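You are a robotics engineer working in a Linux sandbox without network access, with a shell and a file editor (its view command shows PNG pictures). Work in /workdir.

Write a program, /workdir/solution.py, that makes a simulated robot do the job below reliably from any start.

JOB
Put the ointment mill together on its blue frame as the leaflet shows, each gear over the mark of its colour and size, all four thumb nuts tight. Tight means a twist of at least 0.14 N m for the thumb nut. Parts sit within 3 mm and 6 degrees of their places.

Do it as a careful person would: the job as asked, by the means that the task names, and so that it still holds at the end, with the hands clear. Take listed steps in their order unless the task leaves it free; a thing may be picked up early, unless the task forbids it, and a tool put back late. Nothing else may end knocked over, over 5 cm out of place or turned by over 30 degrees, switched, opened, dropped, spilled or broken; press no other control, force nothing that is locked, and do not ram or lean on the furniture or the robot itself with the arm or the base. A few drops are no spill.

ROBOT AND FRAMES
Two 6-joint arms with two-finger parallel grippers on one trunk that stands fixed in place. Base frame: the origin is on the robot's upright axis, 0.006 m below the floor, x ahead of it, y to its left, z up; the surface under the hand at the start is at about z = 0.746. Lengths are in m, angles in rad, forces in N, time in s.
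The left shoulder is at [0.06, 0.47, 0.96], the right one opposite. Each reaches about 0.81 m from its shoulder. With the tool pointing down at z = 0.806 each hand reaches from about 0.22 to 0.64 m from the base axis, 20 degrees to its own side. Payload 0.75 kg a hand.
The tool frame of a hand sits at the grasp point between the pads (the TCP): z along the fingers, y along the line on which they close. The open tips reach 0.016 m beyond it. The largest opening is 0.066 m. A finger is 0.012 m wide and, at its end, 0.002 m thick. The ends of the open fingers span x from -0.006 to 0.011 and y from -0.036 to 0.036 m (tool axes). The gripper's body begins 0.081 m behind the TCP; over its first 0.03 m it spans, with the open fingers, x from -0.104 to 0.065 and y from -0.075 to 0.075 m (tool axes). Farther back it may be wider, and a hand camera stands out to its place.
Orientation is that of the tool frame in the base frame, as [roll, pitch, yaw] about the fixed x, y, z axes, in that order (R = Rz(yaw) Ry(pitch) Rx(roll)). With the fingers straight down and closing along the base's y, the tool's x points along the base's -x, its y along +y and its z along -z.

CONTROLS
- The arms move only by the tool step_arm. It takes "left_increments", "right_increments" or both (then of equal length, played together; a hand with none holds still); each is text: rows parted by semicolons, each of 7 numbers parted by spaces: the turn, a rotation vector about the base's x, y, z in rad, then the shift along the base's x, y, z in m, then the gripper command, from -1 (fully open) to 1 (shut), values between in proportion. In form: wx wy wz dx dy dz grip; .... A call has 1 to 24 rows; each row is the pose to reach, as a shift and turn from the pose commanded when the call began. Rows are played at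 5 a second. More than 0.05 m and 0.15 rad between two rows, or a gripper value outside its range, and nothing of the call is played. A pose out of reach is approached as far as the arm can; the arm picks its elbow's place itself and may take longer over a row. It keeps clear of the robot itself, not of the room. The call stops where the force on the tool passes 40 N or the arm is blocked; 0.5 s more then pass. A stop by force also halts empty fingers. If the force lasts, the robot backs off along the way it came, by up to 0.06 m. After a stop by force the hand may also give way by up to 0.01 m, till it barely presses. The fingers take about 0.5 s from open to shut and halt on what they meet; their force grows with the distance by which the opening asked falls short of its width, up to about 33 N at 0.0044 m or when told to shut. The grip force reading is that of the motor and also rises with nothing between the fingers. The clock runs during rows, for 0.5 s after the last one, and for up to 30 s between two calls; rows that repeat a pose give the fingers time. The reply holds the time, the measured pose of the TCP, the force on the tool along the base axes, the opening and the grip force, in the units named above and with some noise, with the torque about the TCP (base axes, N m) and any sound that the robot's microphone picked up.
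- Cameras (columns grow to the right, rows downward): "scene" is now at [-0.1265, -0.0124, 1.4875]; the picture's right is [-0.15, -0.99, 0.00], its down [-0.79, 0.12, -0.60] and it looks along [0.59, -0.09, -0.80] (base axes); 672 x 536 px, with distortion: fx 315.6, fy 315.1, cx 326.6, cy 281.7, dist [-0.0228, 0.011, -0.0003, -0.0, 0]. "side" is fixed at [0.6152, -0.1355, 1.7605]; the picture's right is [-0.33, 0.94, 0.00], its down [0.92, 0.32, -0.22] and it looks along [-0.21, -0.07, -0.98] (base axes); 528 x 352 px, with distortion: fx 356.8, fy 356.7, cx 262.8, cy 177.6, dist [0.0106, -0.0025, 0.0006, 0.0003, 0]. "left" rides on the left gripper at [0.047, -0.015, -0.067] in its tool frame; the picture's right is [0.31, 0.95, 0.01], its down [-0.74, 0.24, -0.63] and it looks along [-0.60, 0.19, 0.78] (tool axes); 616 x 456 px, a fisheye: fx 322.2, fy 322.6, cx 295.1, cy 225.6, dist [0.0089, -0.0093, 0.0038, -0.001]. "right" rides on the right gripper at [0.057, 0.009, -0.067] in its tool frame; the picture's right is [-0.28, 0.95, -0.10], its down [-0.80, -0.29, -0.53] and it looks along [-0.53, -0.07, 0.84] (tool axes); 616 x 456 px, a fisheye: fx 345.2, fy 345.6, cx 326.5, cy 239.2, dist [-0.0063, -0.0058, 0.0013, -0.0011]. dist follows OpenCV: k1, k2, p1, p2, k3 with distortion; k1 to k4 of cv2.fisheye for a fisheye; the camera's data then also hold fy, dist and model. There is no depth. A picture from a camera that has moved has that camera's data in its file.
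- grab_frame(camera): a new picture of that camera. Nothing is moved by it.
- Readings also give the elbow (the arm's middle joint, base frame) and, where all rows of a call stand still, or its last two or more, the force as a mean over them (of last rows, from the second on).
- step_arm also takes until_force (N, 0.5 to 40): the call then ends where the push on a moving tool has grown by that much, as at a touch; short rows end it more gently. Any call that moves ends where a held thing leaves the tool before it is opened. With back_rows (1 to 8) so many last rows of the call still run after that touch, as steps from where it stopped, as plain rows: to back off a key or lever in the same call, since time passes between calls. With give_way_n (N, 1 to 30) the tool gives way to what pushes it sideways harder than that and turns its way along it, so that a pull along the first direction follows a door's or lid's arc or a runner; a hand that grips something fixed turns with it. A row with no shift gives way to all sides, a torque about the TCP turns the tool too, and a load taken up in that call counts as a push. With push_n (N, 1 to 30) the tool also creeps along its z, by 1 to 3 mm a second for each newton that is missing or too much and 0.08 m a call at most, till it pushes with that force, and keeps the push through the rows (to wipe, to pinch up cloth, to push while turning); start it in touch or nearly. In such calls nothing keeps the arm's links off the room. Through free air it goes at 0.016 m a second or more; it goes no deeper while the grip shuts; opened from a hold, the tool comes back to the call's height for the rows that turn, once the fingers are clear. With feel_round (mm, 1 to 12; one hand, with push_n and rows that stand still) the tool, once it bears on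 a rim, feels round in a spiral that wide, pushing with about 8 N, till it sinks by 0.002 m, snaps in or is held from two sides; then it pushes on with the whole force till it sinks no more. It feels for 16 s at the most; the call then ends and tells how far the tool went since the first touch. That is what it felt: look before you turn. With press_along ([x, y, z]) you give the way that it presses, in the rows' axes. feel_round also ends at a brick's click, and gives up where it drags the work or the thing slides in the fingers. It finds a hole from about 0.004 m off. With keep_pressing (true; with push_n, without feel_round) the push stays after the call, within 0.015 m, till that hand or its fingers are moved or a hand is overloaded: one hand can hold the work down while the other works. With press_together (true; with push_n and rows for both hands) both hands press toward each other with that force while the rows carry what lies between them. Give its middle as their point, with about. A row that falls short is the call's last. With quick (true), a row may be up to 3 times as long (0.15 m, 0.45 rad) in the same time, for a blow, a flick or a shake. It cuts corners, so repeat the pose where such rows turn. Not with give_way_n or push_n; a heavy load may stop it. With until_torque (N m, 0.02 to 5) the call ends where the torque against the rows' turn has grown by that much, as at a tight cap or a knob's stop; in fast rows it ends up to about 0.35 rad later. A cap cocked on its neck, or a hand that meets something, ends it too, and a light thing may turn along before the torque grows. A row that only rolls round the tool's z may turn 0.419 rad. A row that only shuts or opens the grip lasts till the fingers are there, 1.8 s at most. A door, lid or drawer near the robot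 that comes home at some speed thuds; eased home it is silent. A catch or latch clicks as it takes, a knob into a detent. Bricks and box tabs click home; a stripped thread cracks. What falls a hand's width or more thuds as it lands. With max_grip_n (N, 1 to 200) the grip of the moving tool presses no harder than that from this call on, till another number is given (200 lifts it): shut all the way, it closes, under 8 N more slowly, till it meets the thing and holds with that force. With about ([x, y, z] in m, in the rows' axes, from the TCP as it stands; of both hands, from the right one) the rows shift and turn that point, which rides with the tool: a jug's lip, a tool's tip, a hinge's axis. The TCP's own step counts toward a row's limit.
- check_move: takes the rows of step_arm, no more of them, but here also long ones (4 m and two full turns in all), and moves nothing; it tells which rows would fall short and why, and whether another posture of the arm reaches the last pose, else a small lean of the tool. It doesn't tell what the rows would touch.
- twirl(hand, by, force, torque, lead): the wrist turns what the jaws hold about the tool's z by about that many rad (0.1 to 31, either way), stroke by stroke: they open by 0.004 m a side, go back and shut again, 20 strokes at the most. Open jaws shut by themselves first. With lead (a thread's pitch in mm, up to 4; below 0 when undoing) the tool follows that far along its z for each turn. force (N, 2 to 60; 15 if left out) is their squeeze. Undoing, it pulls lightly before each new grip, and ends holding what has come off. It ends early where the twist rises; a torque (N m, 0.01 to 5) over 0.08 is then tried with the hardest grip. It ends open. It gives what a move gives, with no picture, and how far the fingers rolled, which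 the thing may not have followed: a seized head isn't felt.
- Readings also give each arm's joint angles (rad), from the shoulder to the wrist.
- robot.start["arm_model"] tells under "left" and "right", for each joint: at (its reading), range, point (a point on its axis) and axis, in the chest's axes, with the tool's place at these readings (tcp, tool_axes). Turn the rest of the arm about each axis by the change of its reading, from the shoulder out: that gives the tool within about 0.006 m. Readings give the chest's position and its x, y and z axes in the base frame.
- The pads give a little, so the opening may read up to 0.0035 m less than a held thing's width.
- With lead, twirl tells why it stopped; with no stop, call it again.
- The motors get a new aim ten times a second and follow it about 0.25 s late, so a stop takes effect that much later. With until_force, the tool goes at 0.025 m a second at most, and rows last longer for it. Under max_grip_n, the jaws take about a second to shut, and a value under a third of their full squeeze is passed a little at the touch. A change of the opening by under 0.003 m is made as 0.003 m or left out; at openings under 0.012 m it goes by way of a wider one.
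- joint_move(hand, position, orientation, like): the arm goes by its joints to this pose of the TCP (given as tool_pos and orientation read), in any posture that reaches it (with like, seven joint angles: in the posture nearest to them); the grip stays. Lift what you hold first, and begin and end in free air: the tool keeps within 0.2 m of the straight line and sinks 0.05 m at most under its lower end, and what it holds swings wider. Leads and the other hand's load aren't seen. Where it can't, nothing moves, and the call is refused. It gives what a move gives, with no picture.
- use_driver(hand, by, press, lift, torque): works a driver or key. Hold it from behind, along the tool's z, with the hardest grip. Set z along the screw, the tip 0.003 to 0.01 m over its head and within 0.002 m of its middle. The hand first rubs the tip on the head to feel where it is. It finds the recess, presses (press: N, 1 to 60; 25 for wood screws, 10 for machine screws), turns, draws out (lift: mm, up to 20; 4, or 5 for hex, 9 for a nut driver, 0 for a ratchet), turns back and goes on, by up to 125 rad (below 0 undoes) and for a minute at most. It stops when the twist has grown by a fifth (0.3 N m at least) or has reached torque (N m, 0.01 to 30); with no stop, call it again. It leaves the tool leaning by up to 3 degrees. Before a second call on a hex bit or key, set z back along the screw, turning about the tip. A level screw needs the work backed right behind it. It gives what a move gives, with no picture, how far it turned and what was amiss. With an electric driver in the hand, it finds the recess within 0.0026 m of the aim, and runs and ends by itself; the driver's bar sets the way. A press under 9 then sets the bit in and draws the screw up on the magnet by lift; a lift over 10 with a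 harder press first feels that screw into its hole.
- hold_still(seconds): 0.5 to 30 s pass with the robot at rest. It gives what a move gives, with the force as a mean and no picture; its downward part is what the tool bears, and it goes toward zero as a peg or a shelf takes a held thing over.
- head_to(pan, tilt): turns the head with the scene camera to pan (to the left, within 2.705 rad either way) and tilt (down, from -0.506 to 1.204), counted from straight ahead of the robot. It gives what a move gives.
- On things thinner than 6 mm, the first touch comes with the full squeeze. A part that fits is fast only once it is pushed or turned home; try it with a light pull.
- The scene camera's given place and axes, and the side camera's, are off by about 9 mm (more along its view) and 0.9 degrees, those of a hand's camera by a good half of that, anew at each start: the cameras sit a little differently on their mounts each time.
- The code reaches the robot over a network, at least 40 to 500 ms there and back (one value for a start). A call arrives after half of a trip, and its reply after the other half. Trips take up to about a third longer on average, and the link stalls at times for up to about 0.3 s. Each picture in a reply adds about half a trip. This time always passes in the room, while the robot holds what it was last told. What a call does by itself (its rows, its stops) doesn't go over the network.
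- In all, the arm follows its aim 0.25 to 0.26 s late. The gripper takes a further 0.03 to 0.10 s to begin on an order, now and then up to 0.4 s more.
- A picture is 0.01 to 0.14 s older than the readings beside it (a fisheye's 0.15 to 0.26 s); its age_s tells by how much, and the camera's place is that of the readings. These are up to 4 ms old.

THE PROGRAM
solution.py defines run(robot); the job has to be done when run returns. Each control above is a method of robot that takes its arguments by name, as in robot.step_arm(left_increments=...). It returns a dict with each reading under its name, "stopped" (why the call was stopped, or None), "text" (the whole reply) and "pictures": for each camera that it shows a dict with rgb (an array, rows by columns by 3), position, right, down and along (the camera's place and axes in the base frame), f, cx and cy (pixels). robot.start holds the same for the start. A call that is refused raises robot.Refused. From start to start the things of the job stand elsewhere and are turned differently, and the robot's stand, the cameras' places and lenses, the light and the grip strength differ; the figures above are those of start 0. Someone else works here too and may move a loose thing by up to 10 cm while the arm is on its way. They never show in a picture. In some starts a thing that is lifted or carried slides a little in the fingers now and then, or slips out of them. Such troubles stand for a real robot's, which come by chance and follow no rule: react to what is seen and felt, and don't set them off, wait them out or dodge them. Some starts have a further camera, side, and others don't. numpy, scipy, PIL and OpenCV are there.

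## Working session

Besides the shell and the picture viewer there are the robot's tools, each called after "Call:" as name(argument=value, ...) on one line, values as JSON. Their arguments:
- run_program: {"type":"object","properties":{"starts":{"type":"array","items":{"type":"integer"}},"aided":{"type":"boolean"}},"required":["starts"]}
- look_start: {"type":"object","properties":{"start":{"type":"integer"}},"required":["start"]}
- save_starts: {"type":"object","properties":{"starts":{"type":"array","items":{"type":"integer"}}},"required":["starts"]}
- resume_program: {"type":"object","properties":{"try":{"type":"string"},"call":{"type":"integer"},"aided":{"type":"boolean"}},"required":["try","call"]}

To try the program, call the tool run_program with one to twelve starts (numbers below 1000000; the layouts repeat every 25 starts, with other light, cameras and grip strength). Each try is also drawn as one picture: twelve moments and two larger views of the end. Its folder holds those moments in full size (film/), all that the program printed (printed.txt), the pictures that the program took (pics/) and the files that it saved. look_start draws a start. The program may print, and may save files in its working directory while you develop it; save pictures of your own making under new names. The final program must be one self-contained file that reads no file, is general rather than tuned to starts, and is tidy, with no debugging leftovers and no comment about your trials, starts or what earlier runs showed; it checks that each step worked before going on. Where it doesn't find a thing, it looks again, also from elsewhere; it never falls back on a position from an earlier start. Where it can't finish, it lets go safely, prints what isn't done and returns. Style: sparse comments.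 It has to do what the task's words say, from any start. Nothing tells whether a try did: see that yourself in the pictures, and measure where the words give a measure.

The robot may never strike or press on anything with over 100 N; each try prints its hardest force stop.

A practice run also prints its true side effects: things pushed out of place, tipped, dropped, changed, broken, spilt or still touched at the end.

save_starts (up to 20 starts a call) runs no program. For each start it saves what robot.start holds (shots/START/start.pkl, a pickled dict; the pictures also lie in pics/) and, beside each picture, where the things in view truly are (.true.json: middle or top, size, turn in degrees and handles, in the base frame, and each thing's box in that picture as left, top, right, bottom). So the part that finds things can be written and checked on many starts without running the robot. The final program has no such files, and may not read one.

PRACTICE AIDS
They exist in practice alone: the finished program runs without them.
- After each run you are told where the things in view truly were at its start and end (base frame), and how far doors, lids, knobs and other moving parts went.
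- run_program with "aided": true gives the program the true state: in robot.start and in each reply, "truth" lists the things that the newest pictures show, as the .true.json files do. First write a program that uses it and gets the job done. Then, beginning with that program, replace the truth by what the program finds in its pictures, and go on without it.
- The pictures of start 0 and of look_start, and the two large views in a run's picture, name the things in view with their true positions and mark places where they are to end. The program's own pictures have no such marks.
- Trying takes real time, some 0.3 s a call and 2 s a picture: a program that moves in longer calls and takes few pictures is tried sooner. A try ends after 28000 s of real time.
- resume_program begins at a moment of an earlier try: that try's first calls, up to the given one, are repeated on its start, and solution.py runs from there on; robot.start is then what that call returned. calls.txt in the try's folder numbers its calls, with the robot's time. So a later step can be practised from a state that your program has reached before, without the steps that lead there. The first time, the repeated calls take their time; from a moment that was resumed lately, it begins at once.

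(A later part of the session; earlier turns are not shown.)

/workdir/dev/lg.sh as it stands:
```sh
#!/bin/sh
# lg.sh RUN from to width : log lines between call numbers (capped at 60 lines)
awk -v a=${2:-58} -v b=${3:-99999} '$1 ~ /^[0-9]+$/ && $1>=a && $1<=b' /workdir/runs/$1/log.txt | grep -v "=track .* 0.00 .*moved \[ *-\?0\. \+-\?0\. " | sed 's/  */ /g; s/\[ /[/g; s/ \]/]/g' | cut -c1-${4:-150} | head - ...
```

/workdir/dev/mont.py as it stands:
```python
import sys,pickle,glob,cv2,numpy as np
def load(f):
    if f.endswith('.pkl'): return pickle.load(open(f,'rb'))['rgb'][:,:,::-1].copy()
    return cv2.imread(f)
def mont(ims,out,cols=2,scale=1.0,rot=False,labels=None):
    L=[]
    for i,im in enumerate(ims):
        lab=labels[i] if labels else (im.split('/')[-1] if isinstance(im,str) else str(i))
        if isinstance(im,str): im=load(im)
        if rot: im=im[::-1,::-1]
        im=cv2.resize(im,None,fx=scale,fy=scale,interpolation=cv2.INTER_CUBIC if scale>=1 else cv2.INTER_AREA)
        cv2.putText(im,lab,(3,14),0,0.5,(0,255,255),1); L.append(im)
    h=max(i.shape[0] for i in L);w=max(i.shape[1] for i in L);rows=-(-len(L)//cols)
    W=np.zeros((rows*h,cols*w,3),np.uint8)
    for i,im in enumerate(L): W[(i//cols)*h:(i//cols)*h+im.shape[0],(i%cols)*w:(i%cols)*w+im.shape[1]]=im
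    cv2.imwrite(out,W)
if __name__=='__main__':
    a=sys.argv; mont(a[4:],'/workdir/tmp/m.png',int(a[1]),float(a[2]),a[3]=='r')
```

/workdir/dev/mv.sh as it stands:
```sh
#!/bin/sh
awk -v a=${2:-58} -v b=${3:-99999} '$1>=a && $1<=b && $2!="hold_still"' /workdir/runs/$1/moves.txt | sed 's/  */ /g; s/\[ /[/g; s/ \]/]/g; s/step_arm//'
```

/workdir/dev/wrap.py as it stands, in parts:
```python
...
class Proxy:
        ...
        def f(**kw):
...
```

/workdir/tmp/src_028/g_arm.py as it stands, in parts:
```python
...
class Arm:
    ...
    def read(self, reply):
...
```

```bash
cd /workdir && dev/mv.sh 028_start229 877 908 | cut -c1-150; python3 dev/mont.py 3 0.55 n runs/028_start229/ov/{0881_left,0882_right,0914_right}.jpg; ls runs/028_start229/ov | sed -n '/^08[78]/p' | xargs; dev/lg.sh 028_start229 985 1262 130 4000 | grep -E "=sink|TROUBLE|!!|=settle False [45]|pick " | head -60
```

```text
878  l [397.3 -89.5 906.] F[0.2 -1.3 4.] tz0.02 q6 -2.79 o24.6/26 d[-21.6 -23.4 11.6 8.4 -6.7 -18.4 1000.]
879  l [397.8 -89.3 903.] F[-2. 2.7 3.] tz-0.01 q6 -2.79 o24.6/26 d[1.9 2.2 -1.3 -0.5 0.3 -1.9 1000.]
883  l [398.6 -90.3 900.4] F[0.1 -0.7 4.9] tz-0.02 q6 -2.79 o24.6/26 d[-0.9 4.6 0.7 -0. -0.9 -4.2 1000.]
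884  l [397.5 -88.6 895.9] F[-6.9 11.9 -0.2] tz-0.06 q6 -2.78 o24.6/26 d[4.4 4.8 1.3 -0.7 0.7 -1.3 1000.]
885  l [398.3 -89.8 898.9] F[-4.8 5.3 -3.7] tz0.01 q6 -2.78 o24.6/25 d[-26.3 -17.5 -4.2 0.8 -2. 18.2 1000.]
886  l [397.8 -90.1 896.6] F[-4.3 7.4 1.2] tz0.02 q6 -2.79 o24.6/26 d[25.8 16.7 -2.7 -0.8 1.1 -17.7 1000.]
887  l [398.2 -89.7 895.8] F[4.8 -8.3 -2.] tz-0.04 q6 -2.78 o24.6/26 d[-22.9 -12.3 4.4 1. -1.1 17.6 1000.]
888  l [397.8 -89.4 893.3] F[9.9 -17.3 1.7] tz0.03 q6 -2.80 o25.0/26 d[-14.2 -9.7 -5. -0.8 0.8 -7.1 1000.]
889  l [397.7 -89.4 893.1] F[-4.5 7.9 5.1] tz-0.05 q6 -2.80 o24.6/26 d[19.7 18.1 7.8 -0.2 0.9 -16.9 1000.]
890  l [397.6 -89.4 893.1] F[-7.2 12.4 4.1] tz-0.04 q6 -2.79 o24.6/26 d[-0.6 3.2 5.2 -0.1 0.1 -1.1 1000.]
891  l [397.6 -89.5 893.1] F[-3.6 7.3 5.4] tz0.02 q6 -2.79 o24.6/26 d[1.2 2.4 3.6 -0.1 0.1 -0.9 1000.]
892  l [397.7 -89.2 893.3] F[12.7 -22. -3.6] tz0.05 q6 -2.79 o24.6/26 d[-22. -25.1 -12.5 0.6 -0.8 26.6 1000.]
893  l [397.7 -89.2 893.4] F[8.2 -14.5 -5.2] tz-0.05 q6 -2.79 o24.6/26 d[-2.4 1.7 2. 0.1 0.2 1.8 1000.]
894  l [397.6 -89.1 893.4] F[5.8 -10.4 -6.8] tz0.00 q6 -2.79 o24.6/26 d[-1.9 -1.1 2.4 -0.1 0.2 1.7 1000.]
895  l [397.4 -88.9 893.4] F[10.9 -16.4 -9.6] tz0.00 q6 -2.79 o24.6/26 d[-2.4 0.1 2. -0.1 0.1 1.7 1000.]
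896  l [397.4 -88.9 893.4] F[10.8 -20.2 -8.5] tz-0.03 q6 -2.79 o24.2/26 d[-5.7 -1.7 3.5 0.2 -0.5 1.7 1000.]
897  l [397.3 -89.3 893.1] F[7.6 -13.4 4.5] tz0.03 q6 -2.78 o24.2/26 d[23.2 16.7 2.9 -0.3 0.5 -21.8 1000.]
898  l [397.3 -89.3 893.1] F[2.4 -2.8 2.3] tz-0.10 q6 -2.78 o24.2/26 d[2.8 0.5 1.5 -0.4 0.3 -1.2 1000.]
899  l [397.3 -89.3 893.1] F[3.2 -7. 3.7] tz-0.02 q6 -2.77 o24.2/26 d[2. -0.5 -1.6 -0. 0.1 -0.9 1000.]
900  l [397.2 -88.8 893.4] F[12.3 -23.4 -11.9] tz-0.04 q6 -2.78 o24.6/26 d[-23.4 -21.2 -2.3 0.7 0. 25.6 1000.]
901  l [396.9 -88.4 893.7] F[0.3 -1.2 -19.] tz-0.05 q6 -2.78 o24.2/26 d[-1.9 -0.1 2. 0.1 0.1 1.7 1000.]
902  l [397.2 -88.7 893.5] F[17.1 -28. -7.6] tz-0.03 q6 -2.78 o24.2/26 d[-3.1 -1.5 3. 0.2 -0.2 1.8 1000.]
903  l [397.1 -88.5 893.6] F[15.7 -28.9 -10.9] tz-0.03 q6 -2.78 o24.2/26 d[-3.6 2.7 1.8 -0.5 0.1 1.4 1000.]
904  l [397. -88.9 893.4] F[4.8 -7.2 -0.3] tz0.00 q6 -2.78 o24.2/26 d[-2. -3.6 -2. 0.2 -0.4 1.7 1000.]
905  l [393.9 -86.4 896.1] F[3.5 -5.2 -2.4] tz0.03 q6 -2.79 o23.8/25 d[75.6 261.3 2256.6 -2.2 313.8 44.8 1000.]
906  l [389.6 -81.7 921.7] F[-4. 7.2 0.] tz-0.02 q6 -2.80 o0.0/20 d[92.9 338.9 1598.3 13.5 230.2 37.7 1000.]
907  l [389.5 -82. 921.8] F[2.7 -5. 2.3] tz0.01 q6 -2.80 o33.9/0 d[0. 0. 0. 0. 0. 0. -22.4]
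908  l [391.1 -83. 972.3] F[-1.7 2. -5.9] tz-0.02 q6 -2.82 o33.9/0 d[-39.7 -22.1 -4.5 1.7 0.1 66. -22.4]
0870_left.jpg 0876_left.jpg 0877_right.jpg 0881_left.jpg 0882_right.jpg
1007 1742 =settle False 5 [1.2 -1.4 5. -0.3 -0.1 0.3] b [1 21 11 1 8 1] q3 0.76
1010 1746 =sink 3 [1.1 -1.4 11.6 -0.2 0.1 -0.] Fz 22.40
1015 1752 =settle False 5 [0.4 -1.6 3.8 -0. 0.2 0.1] b [1 31 13 1 20 1] q3 0.75
1018 1756 =sink 3 [0.6 -1.5 10.3 0.3 0.2 -0.] Fz 21.80
1023 1762 =settle False 5 [-0.8 0.1 2.8 0. -0.5 0.1] b [2 38 19 3 18 2] q3 0.78
1026 1766 =sink 3 [-0.4 -0.6 8.7 0. -0.3 -0.1] Fz 30.40
1030 1770 !! step_arm stopped in row 2 (left hand): the force on the tool passed its limit at 40 N (the readings are from after th
1030 1770 TROUBLE settle the left hand can't get to its place
1043 1793 =sink 5 [-0.2 0.3 4.1 -0.5 -0.7 -0.8] Fz 22.10
1078 1870 pick thumb nut <left c0.8 lean30 drop0>
1118 1947 =settle False 5 [1.2 -2.8 7.6 -0.4 -0.2 0.1] b [2 18 19 10 4 5] q3 0.68
1121 1951 =sink 3 [0.8 -2.3 14.1 -0.2 0.1 0.2] Fz 17.80
1126 1957 =settle False 5 [0.9 -2.5 6.9 0. 0.1 0.1] b [3 34 23 18 17 5] q3 0.67
1129 1961 =sink 3 [0.4 -1.7 13.5 0.5 0.1 -0.] Fz 27.30
1134 1967 =settle False 5 [0.3 -1.5 6.8 0.1 -0.3 0.1] b [4 54 22 22 25 8] q3 0.69
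1137 1971 =sink 3 [0.3 -1.3 13.5 0.2 -0.3 0.2] Fz 30.10
1138 1972 !! step_arm stopped in row 2 (left hand): the force on the tool passed its limit at 40 N (the readings are from after th
1138 1972 TROUBLE settle the left hand can't get to its place
1153 1996 =sink 7 [-0.9 0.2 0.7 -0.1 -0.5 0.2] Fz 15.80
1187 2069 pick thumb nut <left c1.4 lean40 drop0>
1223 2146 =settle False 5 [0.6 -2.5 8.4 0.3 -0.4 0.] b [12 26 14 -20 10 -7] q3 0.71
1228 2153 =sink 5 [-0.2 -1.9 12.2 0.8 0.1 0.] Fz 22.40
1233 2159 =settle False 5 [0.1 -2.1 5.5 0.1 -0.1 0.1] b [14 41 14 -26 19 -8] q3 0.72
1236 2162 =sink 3 [0. -1.8 12.1 0.6 -0.3 -0.] Fz 27.80
1241 2169 =settle False 5 [0.2 -2.4 5.1 0.5 -0.2 -0.1] b [18 48 26 -32 19 -10] q3 0.71
1244 2172 =sink 3 [0.4 -2.3 11.7 0.6 0. 0.1] Fz 30.20
1259 2191 =settle False 5 [-5.2 1. -7.3 -0.4 0.6 0.7] b [34 32 16 -7 9 51] q3 0.84
1262 2195 !! step_arm stopped in row 2 (left hand): the force on the tool passed its limit at 40 N (the readings are from after th
1262 2195 =sink 3 [-4.6 0.4 -0.1 -1.2 0.3 1.3] Fz 3.60
```

View /workdir/tmp/m.png

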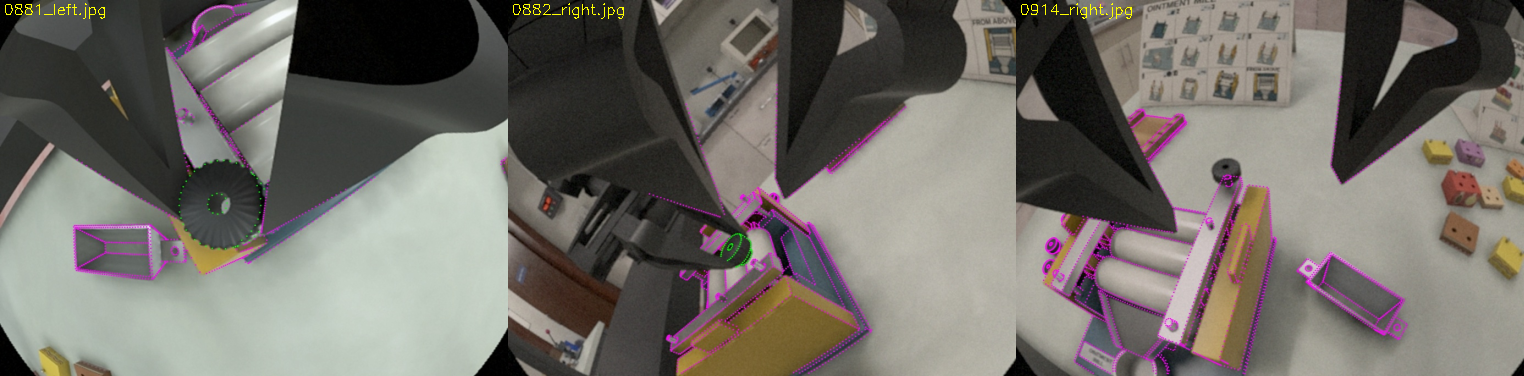

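```bash
cd /workdir && cat > dev/nutsink.py <<'EOF'
import re,glob,sys,numpy as np
ok=[];no=[];pe=[]
for d in sorted(glob.glob('/workdir/runs/'+sys.argv[1]+'*')):
    try: log=open(d+'/log.txt').read().split('\n')
    except Exception: continue
    cur=None
    for l in log:
        if re.search(r' insert %s'%sys.argv[2],l): cur=[]
        elif cur is not None:
            m=re.search(r'=sink \d+ \[(.*)\]',l)
            if m: cur.append(float(m[1].split()[2]))
            if ' release ' in l: ok.append(cur[-1]); no+=cur[:-1]; pe.append(len(cur)); cur=None
            elif 'TROUBLE' in l: print(d[-12:],cur,l.split('TROUBLE')[1]); cur=None
print('in',np.percentile(ok,[0,2,10,50,90,98,100]),len(ok)); print('not',sorted(no)); print(np.bincount(pe))
EOF
python3 dev/nutsink.py "02[3-8]" "thumb nut"; dev/lg.sh 028_start211 715 735 150 | grep -v "=settle True"; dev/mv.sh 028_start211 722 734 | cut -c1-140; dev/lg.sh 028_start211 735 1400 150 5000 | grep -E "=find thumb nut .|TROUBLE|misfit|=sink|pick |relay|set_down|release|tighten" | head -60
```

```text
028_start211 [0.6]  settle the right hand can't get to its place
028_start229 [2.1, 2.1]  settle the left hand can't get to its place
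028_start229 [11.6, 10.3, 8.7]  settle the left hand can't get to its place
028_start229 [14.1, 13.5, 13.5]  settle the left hand can't get to its place
in [-1.2   -0.946 -0.6    0.1    1.33   1.646  1.8  ] 128
not [0.8, 1.7, 1.8, 1.8, 1.8, 1.8, 1.9, 1.9, 2.0, 2.0, 2.0, 2.0, 2.1, 2.2, 2.3, 2.3, 2.4, 2.4, 2.5, 2.7, 2.8, 2.8, 2.9, 3.1, 3.2, 3.2, 3.3, 3.3, 3.4, 3.5, 3.6, 3.6, 3.6, 3.8, 3.8, 3.8, 3.9, 3.9, 3.9, 3.9, 3.9, 4.1, 4.1, 4.2, 4.2, 4.2, 4.2, 4.4, 4.4, 4.5, 4.7, 4.9, 6.0, 11.7, 12.1, 12.2]
[  0 104  12   4   5   1   0   0   1   0   0   1]
 716 978 =follow_mill True ['0.76/1255'] [0.1 -0.7 -0.1 -0.1 -0. 0.] [0.2 0.1 0.2 -0. 0. -0.] 
 716 978 =track thumb nut 0.71 ['0.75/121'] moved [0.3 0.1 -0.1 -0.4 1.8 0.] 
 716 978 insert thumb nut . (right,left)
 720 981 =follow_mill True ['0.76/1207'] [-0.1 -0.3 -0.1 -0. -0. 0.] [0. 0.1 0. -0. 0. -0.] 
 720 981 =track thumb nut 0.70 ['0.73/121'] moved [-0.2 -0. 0. -0.2 0.4 -0.] 
 727 989 =sink 6 [1.3 0.5 0.6 -0.3 0.5 0.2] Fz 9.20
 730 990 =follow_mill True ['0.76/1138'] [0.2 0.1 -0.2 -0. -0. -0.] [0.2 0.1 0.1 -0. 0. -0.] 
 730 990 =track thumb nut 0.64 ['0.68/109'] moved [-1.3 -0.4 0.1 -5.7 16. 0.6] 
 730 990 misfit thumb nut 4.41 [-0.2 -0.2 0.8 -16.7 5.7 0.7]
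 732 994 !! step_arm heard: thud | stopped in row 1 (right hand): the held thing left the tool; the commanded pose is now the measured one
 732 994 TROUBLE settle the right hand can't get to its place
 732 994 recover the right hand can't get to its place
 732 994 let_go left
 732 994 let_go right
 733 995 =set_grip right 33.45 33.00
 734 997 regain thumb nut
 734 997 search_table thumb nut
722  r [401.4 -175.6 881.1] F[1.2 1.1 5.2] tz-0.18 q6 0.98 o23.8/27 d[-9.1 0.2 2.3 -0.7 0.4 -4.4 1000.]
723  r [401.4 -176. 880.2] F[-4. -3.8 7.7] tz-0.05 q6 0.98 o23.8/26 d[-2.5 5.8 -0.8 0.4 -0.8 -3.2 1000.]
724  r [402.1 -175.8 879.3] F[-2.2 -1.6 7.9] tz-0.05 q6 0.98 o23.6/27 d[1.3 3.2 -2.2 -0.5 -0.1 -1.1 1000.]
725  r [401.5 -175.7 877.8] F[-2.3 -3.5 7.1] tz0.01 q6 1.00 o23.6/27 d[-13.9 -6.4 -2.3 -1.3 0.3 -1.3 1000.]
726  r [401.6 -175.6 877.8] F[-6.5 -7.5 8.] tz0.16 q6 1.00 o23.6/27 d[4.6 6.9 -3. 0.3 -0.1 -2.1 1000.]
727  r [401.6 -175.6 877.9] F[-4.4 -5.9 9.2] tz0.16 q6 0.99 o23.6/27 d[-8.2 1.3 2.9 -1.1 0.1 -0.8 1000.]
731  r [406.5 -194.5 879.9] F[5.3 7. -3.4] tz0.09 q6 1.61 o20.4/26 d[-0.7 -208.5 -123.7 19.6 -35.9 14.2 1000.]
732  r [416.3 -210.5 879.] F[1.5 2.1 0.4] tz-0.24 q6 1.62 o0.0/21 d[4.8 -23.8 54.1 -7.6 21. -5.6 1000.]
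733  r [416.9 -211. 879.1] F[0.9 1.3 0.5] tz0.11 q6 1.62 o33.0/0 d[0. 0. 0. 0. 0. 0. -13.7]
734  r [419.3 -205.6 926.2] F[0.4 0.1 -7.] tz0.20 q6 1.41 o33.0/0 d[30.1 -32.5 5.3 3.5 6.9 58.6 -13.7]
 792 1127 =find thumb nut [591.8 -337.6 732.3]@-0
 792 1127 misfit thumb nut 92.01 [107.1 183.8 -128.3 0. -0. -8.7]
 792 1127 pick thumb nut <right c0.0 lean0 drop0>
 821 1183 =sink 4 [0.6 0.8 1.4 -0.4 0.3 -0.1] Fz 8.60
 824 1184 misfit thumb nut 0.68 [0.5 0.1 1.7 -0.4 0.8 0.2]
 824 1184 release thumb nut frame [404.8 -163.6 860.2]@49
 830 1190 TROUBLE fit_in the thumb nut is not where it was
 896 1338 misfit thumb nut 92.04 [107.5 184. -127.9 -0. -0. -8.8]
 896 1338 =relay thumb nut <left c0.3 lean0 drop0>
 896 1338 slow relay 16.31
 896 1338 pick thumb nut <left c0.3 lean0 drop0>
 912 1384 set_down thumb nut [280. 119.5 732.3]@-17
 922 1396 =sink 5 [0.8 -1.6 0.6 -0.8 -0.4 -0.1] Fz 13.60
 922 1396 release thumb nut . [280.8 117.9 732.3]@-17
 927 1401 misfit thumb nut 92.04 [107.5 184. -127.8 -0. -0. -8.8]
 927 1401 pick thumb nut <right c0.3 lean20 drop0>
 963 1449 =sink 5 [0.3 -0.1 -0.6 -0.1 0.6 0.1] Fz 11.40
 966 1450 misfit thumb nut 0.19 [-0.1 -0.4 -0.4 0.1 0.3 0.2]
 966 1450 release thumb nut frame [405. -163.5 860.3]@29
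 972 1456 misfit thumb nut 0.16 [-0. -0.4 -0.2 -0.6 -0.2 0.]
 972 1456 tighten thumb nut
1029 1551 misfit thumb nut 0.24 [0.3 -0.4 0.4 -0.1 -0.3 -0.]
1057 1609 misfit thumb nut 61.93 [85.8 64.5 -128.2 -0. -0. -8.8]
1057 1609 pick thumb nut <left c0.2 lean20 drop0>
1060 1630 TROUBLE sight the thumb nut is not where it was
1071 1650 =find thumb nut [566.9 59.9 732.2]@0 [614.1 -55. 745.8]@-72
1071 1650 misfit thumb nut 106.79 [21.5 257.3 -128.3 0. -0. -8.9]
1071 1650 pick thumb nut <left c0.4 lean20 drop0>
1107 1710 =sink 5 [-0.4 -0.1 1.3 0.2 0.2 -0.] Fz 2.50
1110 1711 misfit thumb nut 0.65 [0.5 -0.2 1.7 -0.9 -0.6 0.1]
1110 1711 release thumb nut frame [407.8 -42.2 860.5]@149
1116 1718 misfit thumb nut 0.14 [-0.2 0.1 -0.3 0. -0.4 0.]
1116 1718 tighten thumb nut
1176 1814 misfit thumb nut 0.10 [0. -0. 0.1 -0.2 0.4 -0.]
1176 1814 misfit thumb nut 144.74 [326.7 171.5 -128.7 -0. -0. -9.]
1176 1814 pick thumb nut <left c1.5 lean30 drop0>
1209 1862 =sink 4 [-0. -0.3 -0.5 0.1 -0. 0.3] Fz 4.40
1212 1864 misfit thumb nut 0.29 [0.1 0.1 -0.3 0.2 1.1 0.2]
1212 1864 release thumb nut frame [269.3 -161.4 860.4]@-51
1218 1870 misfit thumb nut 0.16 [0.2 -0.2 -0.1 0.5 0.4 0.]
1218 1870 tighten thumb nut
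1270 1960 misfit thumb nut 0.33 [0.3 -0. 0.8 0.5 -0.1 0.]
1270 1960 misfit thumb nut 133.80 [124.9 319.1 -114.5 -103.5 144.7 -0.]
1270 1960 =relay thumb nut None
1270 1960 TROUBLE install the thumb nut is out of reach
1280 1982 =find thumb nut [613.9 -52.9 746.9]@-101
1280 1982 misfit thumb nut 133.57 [-111.3 323.8 -113.3 -147.9 101.4 0.1]
1280 1982 =relay thumb nut <right c4.8 lean135 drop0>
1280 1982 slow relay 42.08
1280 1982 pick thumb nut <right c4.8 lean135 drop0>
1298 2033 set_down thumb nut [461.8 -308.2 745.1]@-17
1306 2046 =sink 3 [3. 1. 12. -0.5 -0.6 -1.2] Fz 18.40
1306 2046 release thumb nut . [464.8 -307.2 745.1]@-18
1319 2068 =find thumb nut [459.7 -308.1 743.9]@101
1319 2068 misfit thumb nut 128.67 [-314.4 -91. -116.3 6.2 87.7 -6.4]
1319 2068 =relay thumb nut <right c0.5 lean75 drop0>
1319 2068 slow relay 30.82
1319 2068 pick thumb nut <right c0.5 lean75 drop0>
1334 2114 set_down thumb nut [463.7 -274.1 737.9]@-140
1346 2130 =sink 6 [0.1 0.2 0.7 0.3 -0.1 -0.] Fz 10.00
```

```bash
cd /workdir && cat > dev/nutlift.py <<'EOF'
import re,glob,sys,numpy as np
for d in sorted(glob.glob('/workdir/runs/'+sys.argv[1]+'*')):
    try: log=open(d+'/log.txt').read().split('\n')
    except Exception: continue
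    cur=None
    for l in log:
        if re.search(r' insert thumb nut',l): cur=[]; n=l.split()[0]; k=0; rel=0
        elif cur is not None:
            m=re.search(r'=sink \d+ \[(.*)\]',l)
            if m: v=np.array(m[1].split(),float); cur.append('%.1f(%.1f)'%(v[2],np.hypot(*v[:2]))); k+=1
            m=re.search(r'=settle \w+ \d+ \[(.*?)\]',l)
            if m and k: cur.append('^%.1f'%float(m[1].split()[2]))
            m=re.search(r'misfit .*\[(.*?)\]',l)
            if m: cur.append('%s%.1f'%('R' if rel else 'w',float(m[1].split()[2])))
            if ' release ' in l: rel=1
            if 'TROUBLE' in l or ' tighten' in l:
                if k>1 or 'TROUBLE' in l or abs(float(cur[0][:cur[0].index('(')]))>1: print(d.split('/')[-1],n,*cur,'T'*('TROUBLE' in l))
                cur=None
EOF
python3 dev/nutlift.py "02[3-8]" | cut -c1-210
```

```text
023_start11 857 3.5(1.0) ^-0.6 -0.4(0.6) w-0.5 R-0.4 
023_start15 829 3.1(1.2) ^1.0 -0.1(0.8) w-0.1 R-0.2 
023_start2 823 1.4(0.5) w1.1 R1.4 
023_start2 937 1.1(0.2) w1.3 R1.1 
023_start2 1045 1.5(0.5) w1.4 R1.4 
023_start3 850 3.8(2.1) ^-1.2 0.0(0.6) w-0.5 R-0.5 
024_start16 712 1.1(0.6) w0.9 R1.0 
024_start16 1042 1.1(0.9) w1.5 R1.3 
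024_start18 699 3.9(2.2) ^-0.5 0.9(0.6) w0.5 R0.5 
024_start19 831 1.3(0.8) w1.6 R1.4 
024_start19 942 1.5(0.5) w1.6 R1.4 
024_start19 1052 4.1(1.0) ^0.0 4.1(1.8) ^-1.4 3.4(0.7) ^2.0 ^-0.4 4.4(2.0) ^-0.1 2.2(0.4) ^0.8 3.9(1.6) ^2.0 ^0.1 4.2(1.3) ^0.4 1.8(0.4) w1.6 R1.7 
024_start19 1229 2.1(0.4) ^0.6 2.3(0.3) ^-0.7 2.4(0.1) ^1.4 ^0.9 2.0(0.4) ^-0.9 4.2(0.9) ^0.9 1.9(0.1) ^-0.3 ^1.5 4.2(0.8) ^1.7 2.0(1.2) ^1.3 1.9(0.6) ^1.6 ^-1.1 3.9(0.7) ^-0.0 1.8(0.7) w1.3 R1.1 
024_start21 631 2.0(1.2) ^-0.6 2.4(1.8) ^-1.0 4.4(0.2) ^-1.1 ^1.8 1.6(0.8) w1.6 R1.5 
024_start21 878 1.5(0.6) w1.5 R1.4 
024_start21 983 1.8(0.3) ^0.2 1.8(0.5) ^0.9 1.6(0.3) w1.5 R1.4 
026_start1 1112 2.7(0.7) ^-0.4 -0.6(0.4) w-0.5 R-0.6 
026_start11 2169 1.1(1.0) w1.0 T
026_start17 1553 -1.2(0.6) w-0.8 R-0.8 
026_start18 707 6.0(0.3) ^-0.6 4.7(0.9) ^-0.7 4.5(0.5) ^1.3 ^-0.2 0.4(0.4) w0.4 R0.3 
026_start2 1013 1.4(0.8) w1.1 R1.0 
026_start2 1127 1.3(0.2) w1.4 R1.1 
026_start2 1239 1.5(0.6) w1.3 R1.2 
026_start2 1350 1.8(0.5) ^1.3 1.8(0.2) ^-0.6 1.7(0.3) ^-0.6 ^0.9 1.7(0.5) w1.5 R1.5 
026_start20 1159 1.4(0.2) w0.8 R1.1 
026_start24 827 4.2(2.7) ^2.3 1.2(0.7) w0.4 R0.3 
027_start203 950 3.2(0.7) ^0.5 3.6(2.6) ^1.3 -0.6(0.1) w-0.0 R-0.1 
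027_start205 854 0.8(1.1) w2.8 ^-0.0 2.5(0.8) ^-0.7 -0.1(0.8) w0.7 R0.6 
027_start206 737 2.3(0.4) ^0.3 -0.1(0.8) w-0.4 R-0.2 
027_start209 912 3.6(2.4) ^-0.6 -0.3(0.4) w-0.4 R-0.3 
027_start209 1028 3.3(1.1) ^-0.8 4.9(0.1) ^-1.5 -1.2(0.4) w-0.7 R-0.3 
027_start210 766 2.8(0.5) ^0.8 2.8(1.0) ^0.1 2.9(1.0) ^-0.8 ^-0.4 1.2(0.2) w1.0 R1.0 
027_start210 1127 1.2(0.2) w1.3 R1.2 
028_start211 716 0.6(1.4) w0.8 T
028_start211 811 1.4(1.0) w1.7 T
028_start211 1090 1.3(0.4) w1.7 R-0.3 
028_start212 747 3.6(2.0) ^0.2 -0.5(0.4) w-0.6 R-0.5 
028_start213 838 3.8(2.5) ^-0.6 0.7(0.3) w0.0 R0.4 
028_start214 650 3.9(1.3) ^-1.6 3.8(1.1) ^0.2 3.3(1.1) ^-1.2 ^1.2 3.2(0.2) ^0.7 0.0(0.4) w0.0 R0.0 
028_start215 648 3.9(1.9) ^-0.2 -0.1(0.6) w-0.3 R-0.3 
028_start216 750 2.0(0.9) ^-1.1 1.0(0.4) w0.9 R1.1 
028_start216 871 1.2(0.1) w1.1 R1.2 
028_start216 1077 1.1(0.4) w1.5 R1.4 
028_start229 877 2.1(0.4) ^-4.3 2.1(0.2) T
028_start229 992 11.6(1.8) ^3.8 10.3(1.6) ^2.8 8.7(0.7) ^-1.0 T
028_start229 1103 14.1(2.4) ^6.9 13.5(1.7) ^6.8 13.5(1.3) T
028_start229 1208 12.2(1.9) ^5.5 12.1(1.8) ^5.1 11.7(2.3) ^-8.5 ^-7.3 -0.1(4.6) w0.0 R0.3 
028_start229 1401 1.3(0.1) w1.2 R0.9 
```

```bash
cd /workdir && python3 - <<'EOF'
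import cv2,glob,numpy as np
fs=['0729_right','0730_left','0823_right','0824_left','0829_right','0830_left']
ims=[]
for f in fs:
    im=cv2.imread('/workdir/runs/028_start211/ov/%s.jpg'%f)
    g=(im[...,1]>200)&(im[...,0]<90)&(im[...,2]<90)
    if g.sum()>10: ys,xs=np.nonzero(g); c=(int(np.median(xs)),int(np.median(ys)))
    else: c=cs[f[5:]]
    cs=globals().setdefault('cs',{}); cs[f[5:]]=c
    r=110 if g.sum()>10 else 200
    p=cv2.getRectSubPix(im,(2*r,2*r),c); p=cv2.resize(p,(420,420),interpolation=cv2.INTER_CUBIC); cv2.putText(p,f,(5,18),0,.6,(0,255,255),1); ims.append(p)
cv2.imwrite('/workdir/tmp/m.png',np.vstack([np.hstack(ims[0::2]),np.hstack(ims[1::2])]))
EOF
```

```text
(no output)
```

View /workdir/tmp/m.png

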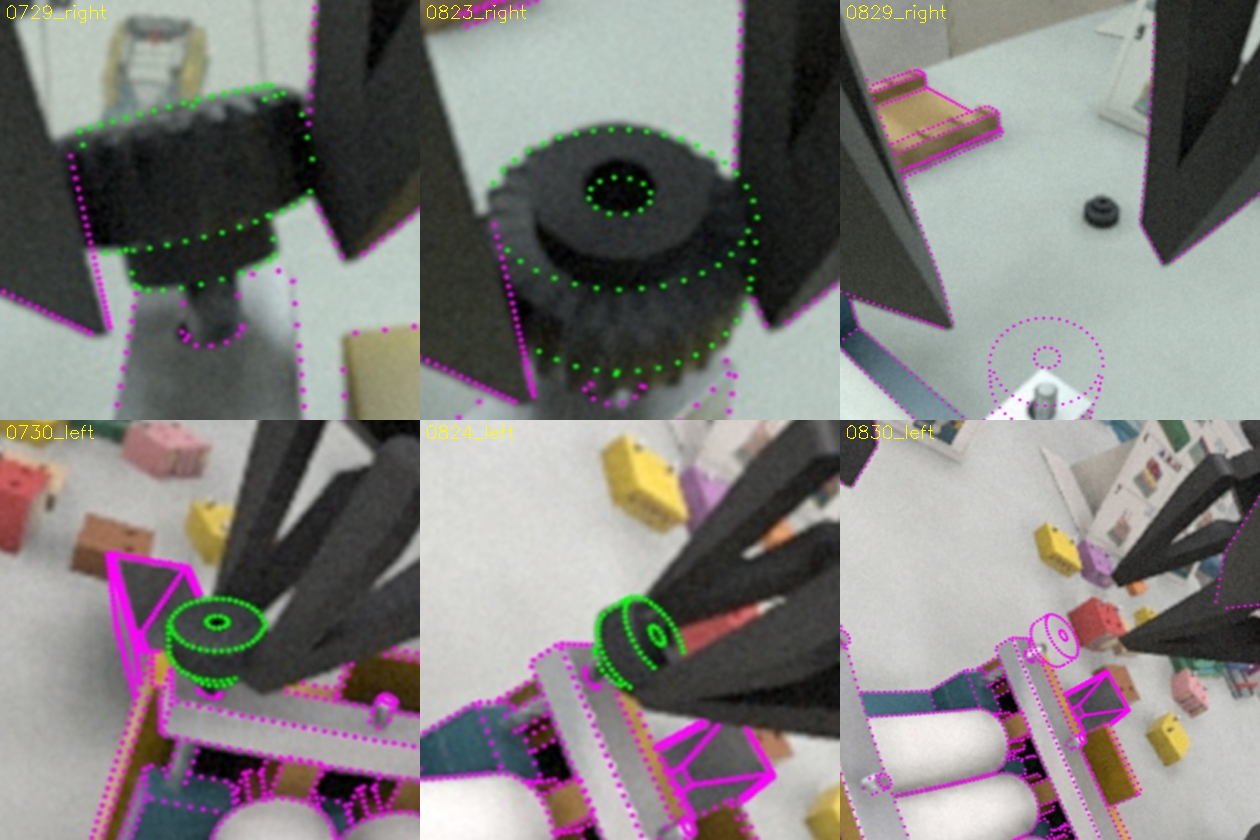

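```bash
cd /workdir && wc -l src/*.py && cat src/h_world.py
```

```text
   114 src/a_geom.py
   157 src/b_shape.py
   258 src/c_models.py
   167 src/d_belief.py
   158 src/e_view.py
   166 src/f_fit.py
   311 src/g_arm.py
   223 src/h_world.py
   301 src/i_plan.py
   181 src/j_work.py
   221 src/k_hand.py
   229 src/l_job.py
  2486 total
# ---------------------------------------------------------------- the things on the table

WORKSPACE = ((0.2, 0.76), (-0.66, 0.46))
KIT = (GUARD, DRIVE, FEED, OUTLET, CHUTE, NUT, HOPPER, POT, BAR)
# Plain shapes have to agree better with the pictures, since much else is a little like them.
PROOF = {BAR: 0.66, NUT: 0.64, POT: 0.6, GUARD: 0.56}
FLIP = pose(R=rot(EZ * np.pi))
LATTICE = np.array(list(itertools.product(np.linspace(-1, 1, 5), repeat=3)))


class Part(Body):
    def __init__(self, kind, world, T):
        super().__init__(kind.name, kind.shape, world.table, inv(world.table.T) @ T, world.scale)
        self.kind, self.seat, self.tight, self.carry, self.origin = kind, None, False, None, None

    @property
    def toppled(self):
        return tilt_of(self.T) > 14 * DEG

    @property
    def holds(self):
        return self.kind.grasps + self.kind.rescues if self.toppled else self.kind.grasps

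    def twins(self):
        """Its pose, and those that it may be mistaken for."""
        if self.kind in ROLLERS and self.toppled:
            rolled = [self.T @ pose(R=rot(EX * roll * DEG)) for roll in range(30, 360, 30)]
            return [self.T] + [T for T in rolled if tilt_of(T) < 135 * DEG]
        return [self.T, self.T @ FLIP][:1 + (self.shape.folds == 2 > self.kind.turns)]


class Lost(Trouble):
    """A part is not where it was thought to be."""

    def __init__(self, part):
        super().__init__(f"the {part.name} is not where it was", part)


class World:
    """Where the table, the frame and the parts are believed to be."""

    def __init__(self):
        self.belief = Belief()
        self.table, self.scale = Node(None, pose((0.45, 0, 0.74))), Numbers([0.96])
        self.belief.start(self.table.offset, [0, 0, 8 * MM, 0, 0, 0])
        self.belief.start(self.scale, [0.03])
        self.frame, self.cradle, self.cradle_home, self.slots, self.parts = None, None, None, [], []
        self.rear, self.sides, self.overview = WORKSPACE[0][1], WORKSPACE[1], None
        self.first_seen, self.last_seen = [], {}

    @property
    def size(self):
        return self.scale.value[0]

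    @property
    def height(self):
        return self.table.T[2, 3]

    @property
    def bodies(self):
        return [body for body in (self.frame, self.cradle) if body] + self.parts

    def solids(self, *left_out):
        return [body.solid() for body in self.bodies if body not in left_out]

    @property
    def mill(self):
        return [self.frame] + [part for part in self.parts if part.seat]

    @property
    def cradled(self):
        return [part for part in self.parts if part.parent is self.cradle]

    def loose(self, *kinds):
        return [part for part in self.parts if part.kind in kinds and not part.seat]

    def seat_pose(self, seat, frame=None):
        return (self.frame.T if frame is None else frame) @ flat_pose(*np.array(seat[:3]) * MM * self.size, seat[3] * DEG)

    def occupant(self, seat):
        return next((part for part in self.parts if part.seat == seat), None)

    def place(self, part, seat, T):
        """Of the poses in which a part fits its seat, the one most like T."""
        seated, arc = self.seat_pose(seat), 2 * np.pi / part.kind.turns
        turn = np.round(wrap(yaw_of(T) - yaw_of(seated)) / arc) * arc
        return Node(self.frame, inv(self.frame.T) @ seated @ flat_pose(0, 0, -THREAD * self.size * part.tight, turn))

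    def rest(self, kind, attitude, lift=0.0):
        """The pose of a part that lies on the table in this attitude, about the base's axis."""
        corners = kind.shape.corners @ attitude.T * self.size
        middle = (corners.min(0) + corners.max(0)) / 2
        return pose((-middle[0], -middle[1], self.height + lift - corners[:, 2].min()), attitude)

    def bearer(self, T):
        """What a loose part at this pose moves with."""
        slotted = tilt_of(T) < 10 * DEG and any(norm(gap(T, slot.T)[:3]) < 6 * MM for slot in self.slots)
        return self.cradle if slotted else self.table

    def stands(self, part):
        """Whether the part is taken to stand squarely on the table."""
        return part.parent is self.table and tilt_of(part.T) < 0.1 * DEG and part.T[2, 3] < self.height + 5 * MM

    def doubt(self, part, shift, turn, afresh=True):
        """Lets a part be off by about this much, in the ways in which it can move."""
        rise, tilt = (0.2 * MM, 0) if self.stands(part) else (np.clip(2 * MM, shift / 2, shift), turn)
        if afresh:
            self.belief.drop(part.offset)
        self.belief.loosen(part.offset, np.kron(np.eye(2), part.T[:3, :3].T) * [shift, shift, rise, tilt, tilt, turn])

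    def judge(self, part, views):
        """Fits the part to the views and tells how well it agrees with them, from 0 to about 1."""
        share, amount = fit(self.belief, [(view, part) for view in views], self.bodies)
        score = share * amount / (amount + 6)
        if part.parent is not self.table:
            return score
        score *= min(1.0, paint_share(views, part, self.bodies) / (0.55 if part.toppled else 0.65))
        # The chute's tray has nearly the colour of the table.
        score *= 1.15 if part.kind is CHUTE else 1
        return score - (0 if self.stands(part) else np.clip(25 * (abs(self.hover(part)) - 1.5 * MM), 0, 0.12))

    def hover(self, part):
        """How far the part would float clear of everything, or, below zero, sink into something."""
        solid = part.solid()
        return min(solid.bottom - self.height, clearance([solid], self.solids(part), 0.01))

    def track(self, part, views, least=0.5, poses=None):
        """Refines a part from the best of some poses; changes nothing where the pictures don't bear it out."""
        before, best, after = self.belief.snapshot(), least, None
        for T in poses or [part.T]:
            part.hang(part.parent, T)
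            score = self.judge(part, views)
            if score > best:
                best, after = score, self.belief.snapshot()
            self.belief.restore(before)
        self.belief.restore(after or before)
        return best if after else 0.0

    def best_views(self, part, views, count=4):
        solid = part.solid()
        worth = [view.refresh().edges(solid, self.solids(part) + [b.solid() for b in view.blockers])[2].sum()
                 / norm(view.eye - solid.middle) for view in views]
        return [views[i] for i in np.argsort(worth)[::-1][:count]]

    def trial(self, kind, T, views, shift, turn):
        """The score and the pose of a part that is fitted from T on; the belief stays as it is."""
        part, before = Part(kind, self, T), self.belief.snapshot()
        self.doubt(part, shift, turn)
        result = self.track(part, self.best_views(part, views), 0.3, part.twins()), part.T
        self.belief.restore(before)
        return result

    def peaks(self, kind, rest, views, region):
        return scan(views, Part(kind, self, rest), rest, region, [self.frame] + self.parts)

    def upright_trials(self, kind, views, region, count):
        rest, trials = pose(EZ * (self.height + CRADLE_HEIGHT * self.size * (kind in ROLLERS))), []
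        for _, T in self.peaks(kind, rest, views, region)[:10 + 6 * count]:
            if len(trials) < 3 + 2 * count or sum(score > 0.62 for score, _ in trials) < count:
                trials.append(self.trial(kind, T, views, 5 * MM, 3 * DEG))
        return trials

    def fallen_trials(self, kind, views, region):
        """Trials in every attitude, on the table or on top of something."""
        rests = [self.rest(kind, attitude, lift) for attitude in kind.attitudes for lift in (0, 0.012, 0.024)]
        rests += [self.rest(kind, attitude) for attitude in kind.leanings]
        peaks = [peak for rest in rests for peak in self.peaks(kind, rest, views, region)[:4]]
        trials = best_first(peaks)[:24]
        for keep, shift, turn in ((8, 6 * MM, 8 * DEG), (5, 3 * MM, 6 * DEG), (5, 2 * MM, 3 * DEG)):
            trials = distinct([self.trial(kind, T, views, shift, turn) for _, T in trials], 2 * MM, 0.03)[:keep]
        return [(score - 0.04, T) for score, T in trials]

    def find(self, kind, views, region=WORKSPACE, count=1, fallen=False):
        """Looks for parts of one kind and adds those that it finds."""
        trials, found = self.upright_trials(kind, views, region, count), []
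        for score, T in best_first(trials + (self.fallen_trials(kind, views, region) if fallen else [])):
            part = Part(kind, self, T)
            inside = part.solid().world(part.shape.inside)
            if (score > PROOF.get(kind, 0.52) and len(found) < count
                    and all(solid.distance(inside, MM) > 0 for solid in self.solids(self.cradle))):
                self.parts.append(part)
                found.append(part)
                part.hang(self.bearer(T), T)
        return found

    def forget(self, part):
        self.parts.remove(part)
        self.last_seen[part.kind] = part.T[:2, 3]
        self.belief.drop(part.offset)

    def review(self, views, around):
        """Follows the loose parts near a place, which may have been knocked, and forgets those that are gone."""
        for part in self.loose(*KIT):
            if norm(part.T[:2, 3] - around) < 0.13:
                self.doubt(part, 4 * MM, 3 * DEG)
                if not self.track(part, views, 0.36):
                    self.forget(part)

    def bound(self, overview):
        """Notes the stretch of table that the kit takes up, and the cradle under the rollers."""
        middles = np.array([body.solid().middle for body in self.bodies])
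        ends = [body.solid().world(body.shape.corners)[:, 0].max() for body in [self.frame] + self.loose(*ROLLERS)]
        self.rear = max(*ends, middles[:, 0].max() + 0.03) + 0.01
        self.sides, self.overview = (middles[:, 1].min(), middles[:, 1].max() + 0.05), overview
        rollers = self.loose(*ROLLERS)
        x, y = np.mean([roller.T[:2, 3] for roller in rollers], 0)
        self.cradle_home = flat_pose(x, y, self.height, yaw_of(rollers[0].T))
        self.cradle = Body("cradle", CRADLE, self.table, inv(self.table.T) @ self.cradle_home, self.scale)
        for roller in rollers:
            roller.hang(self.cradle, roller.T)
            self.slots.append(Node(self.cradle, roller.offset.value))
        self.first_seen = self.solids(*self.loose(GUARD))

    def is_bare(self, solid):
        """Whether the first look around showed nothing but the kit and the table top under the solid and beside it."""
        outline = solid.world(solid.shape.middle + (solid.shape.half + 0.012) * LATTICE)
        points, view = np.c_[outline[:, :2], np.full(len(outline), self.height)], self.overview.refresh()
        others = points[~view.paints[(PAINTS.index("steel"), *view.cell(view.project(points)))]]
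        for known in self.first_seen:
            others = others[~known.hides(view.eye, others, 4 * MM)] if len(others) else others
        return len(others) < 0.07 * len(points)
```

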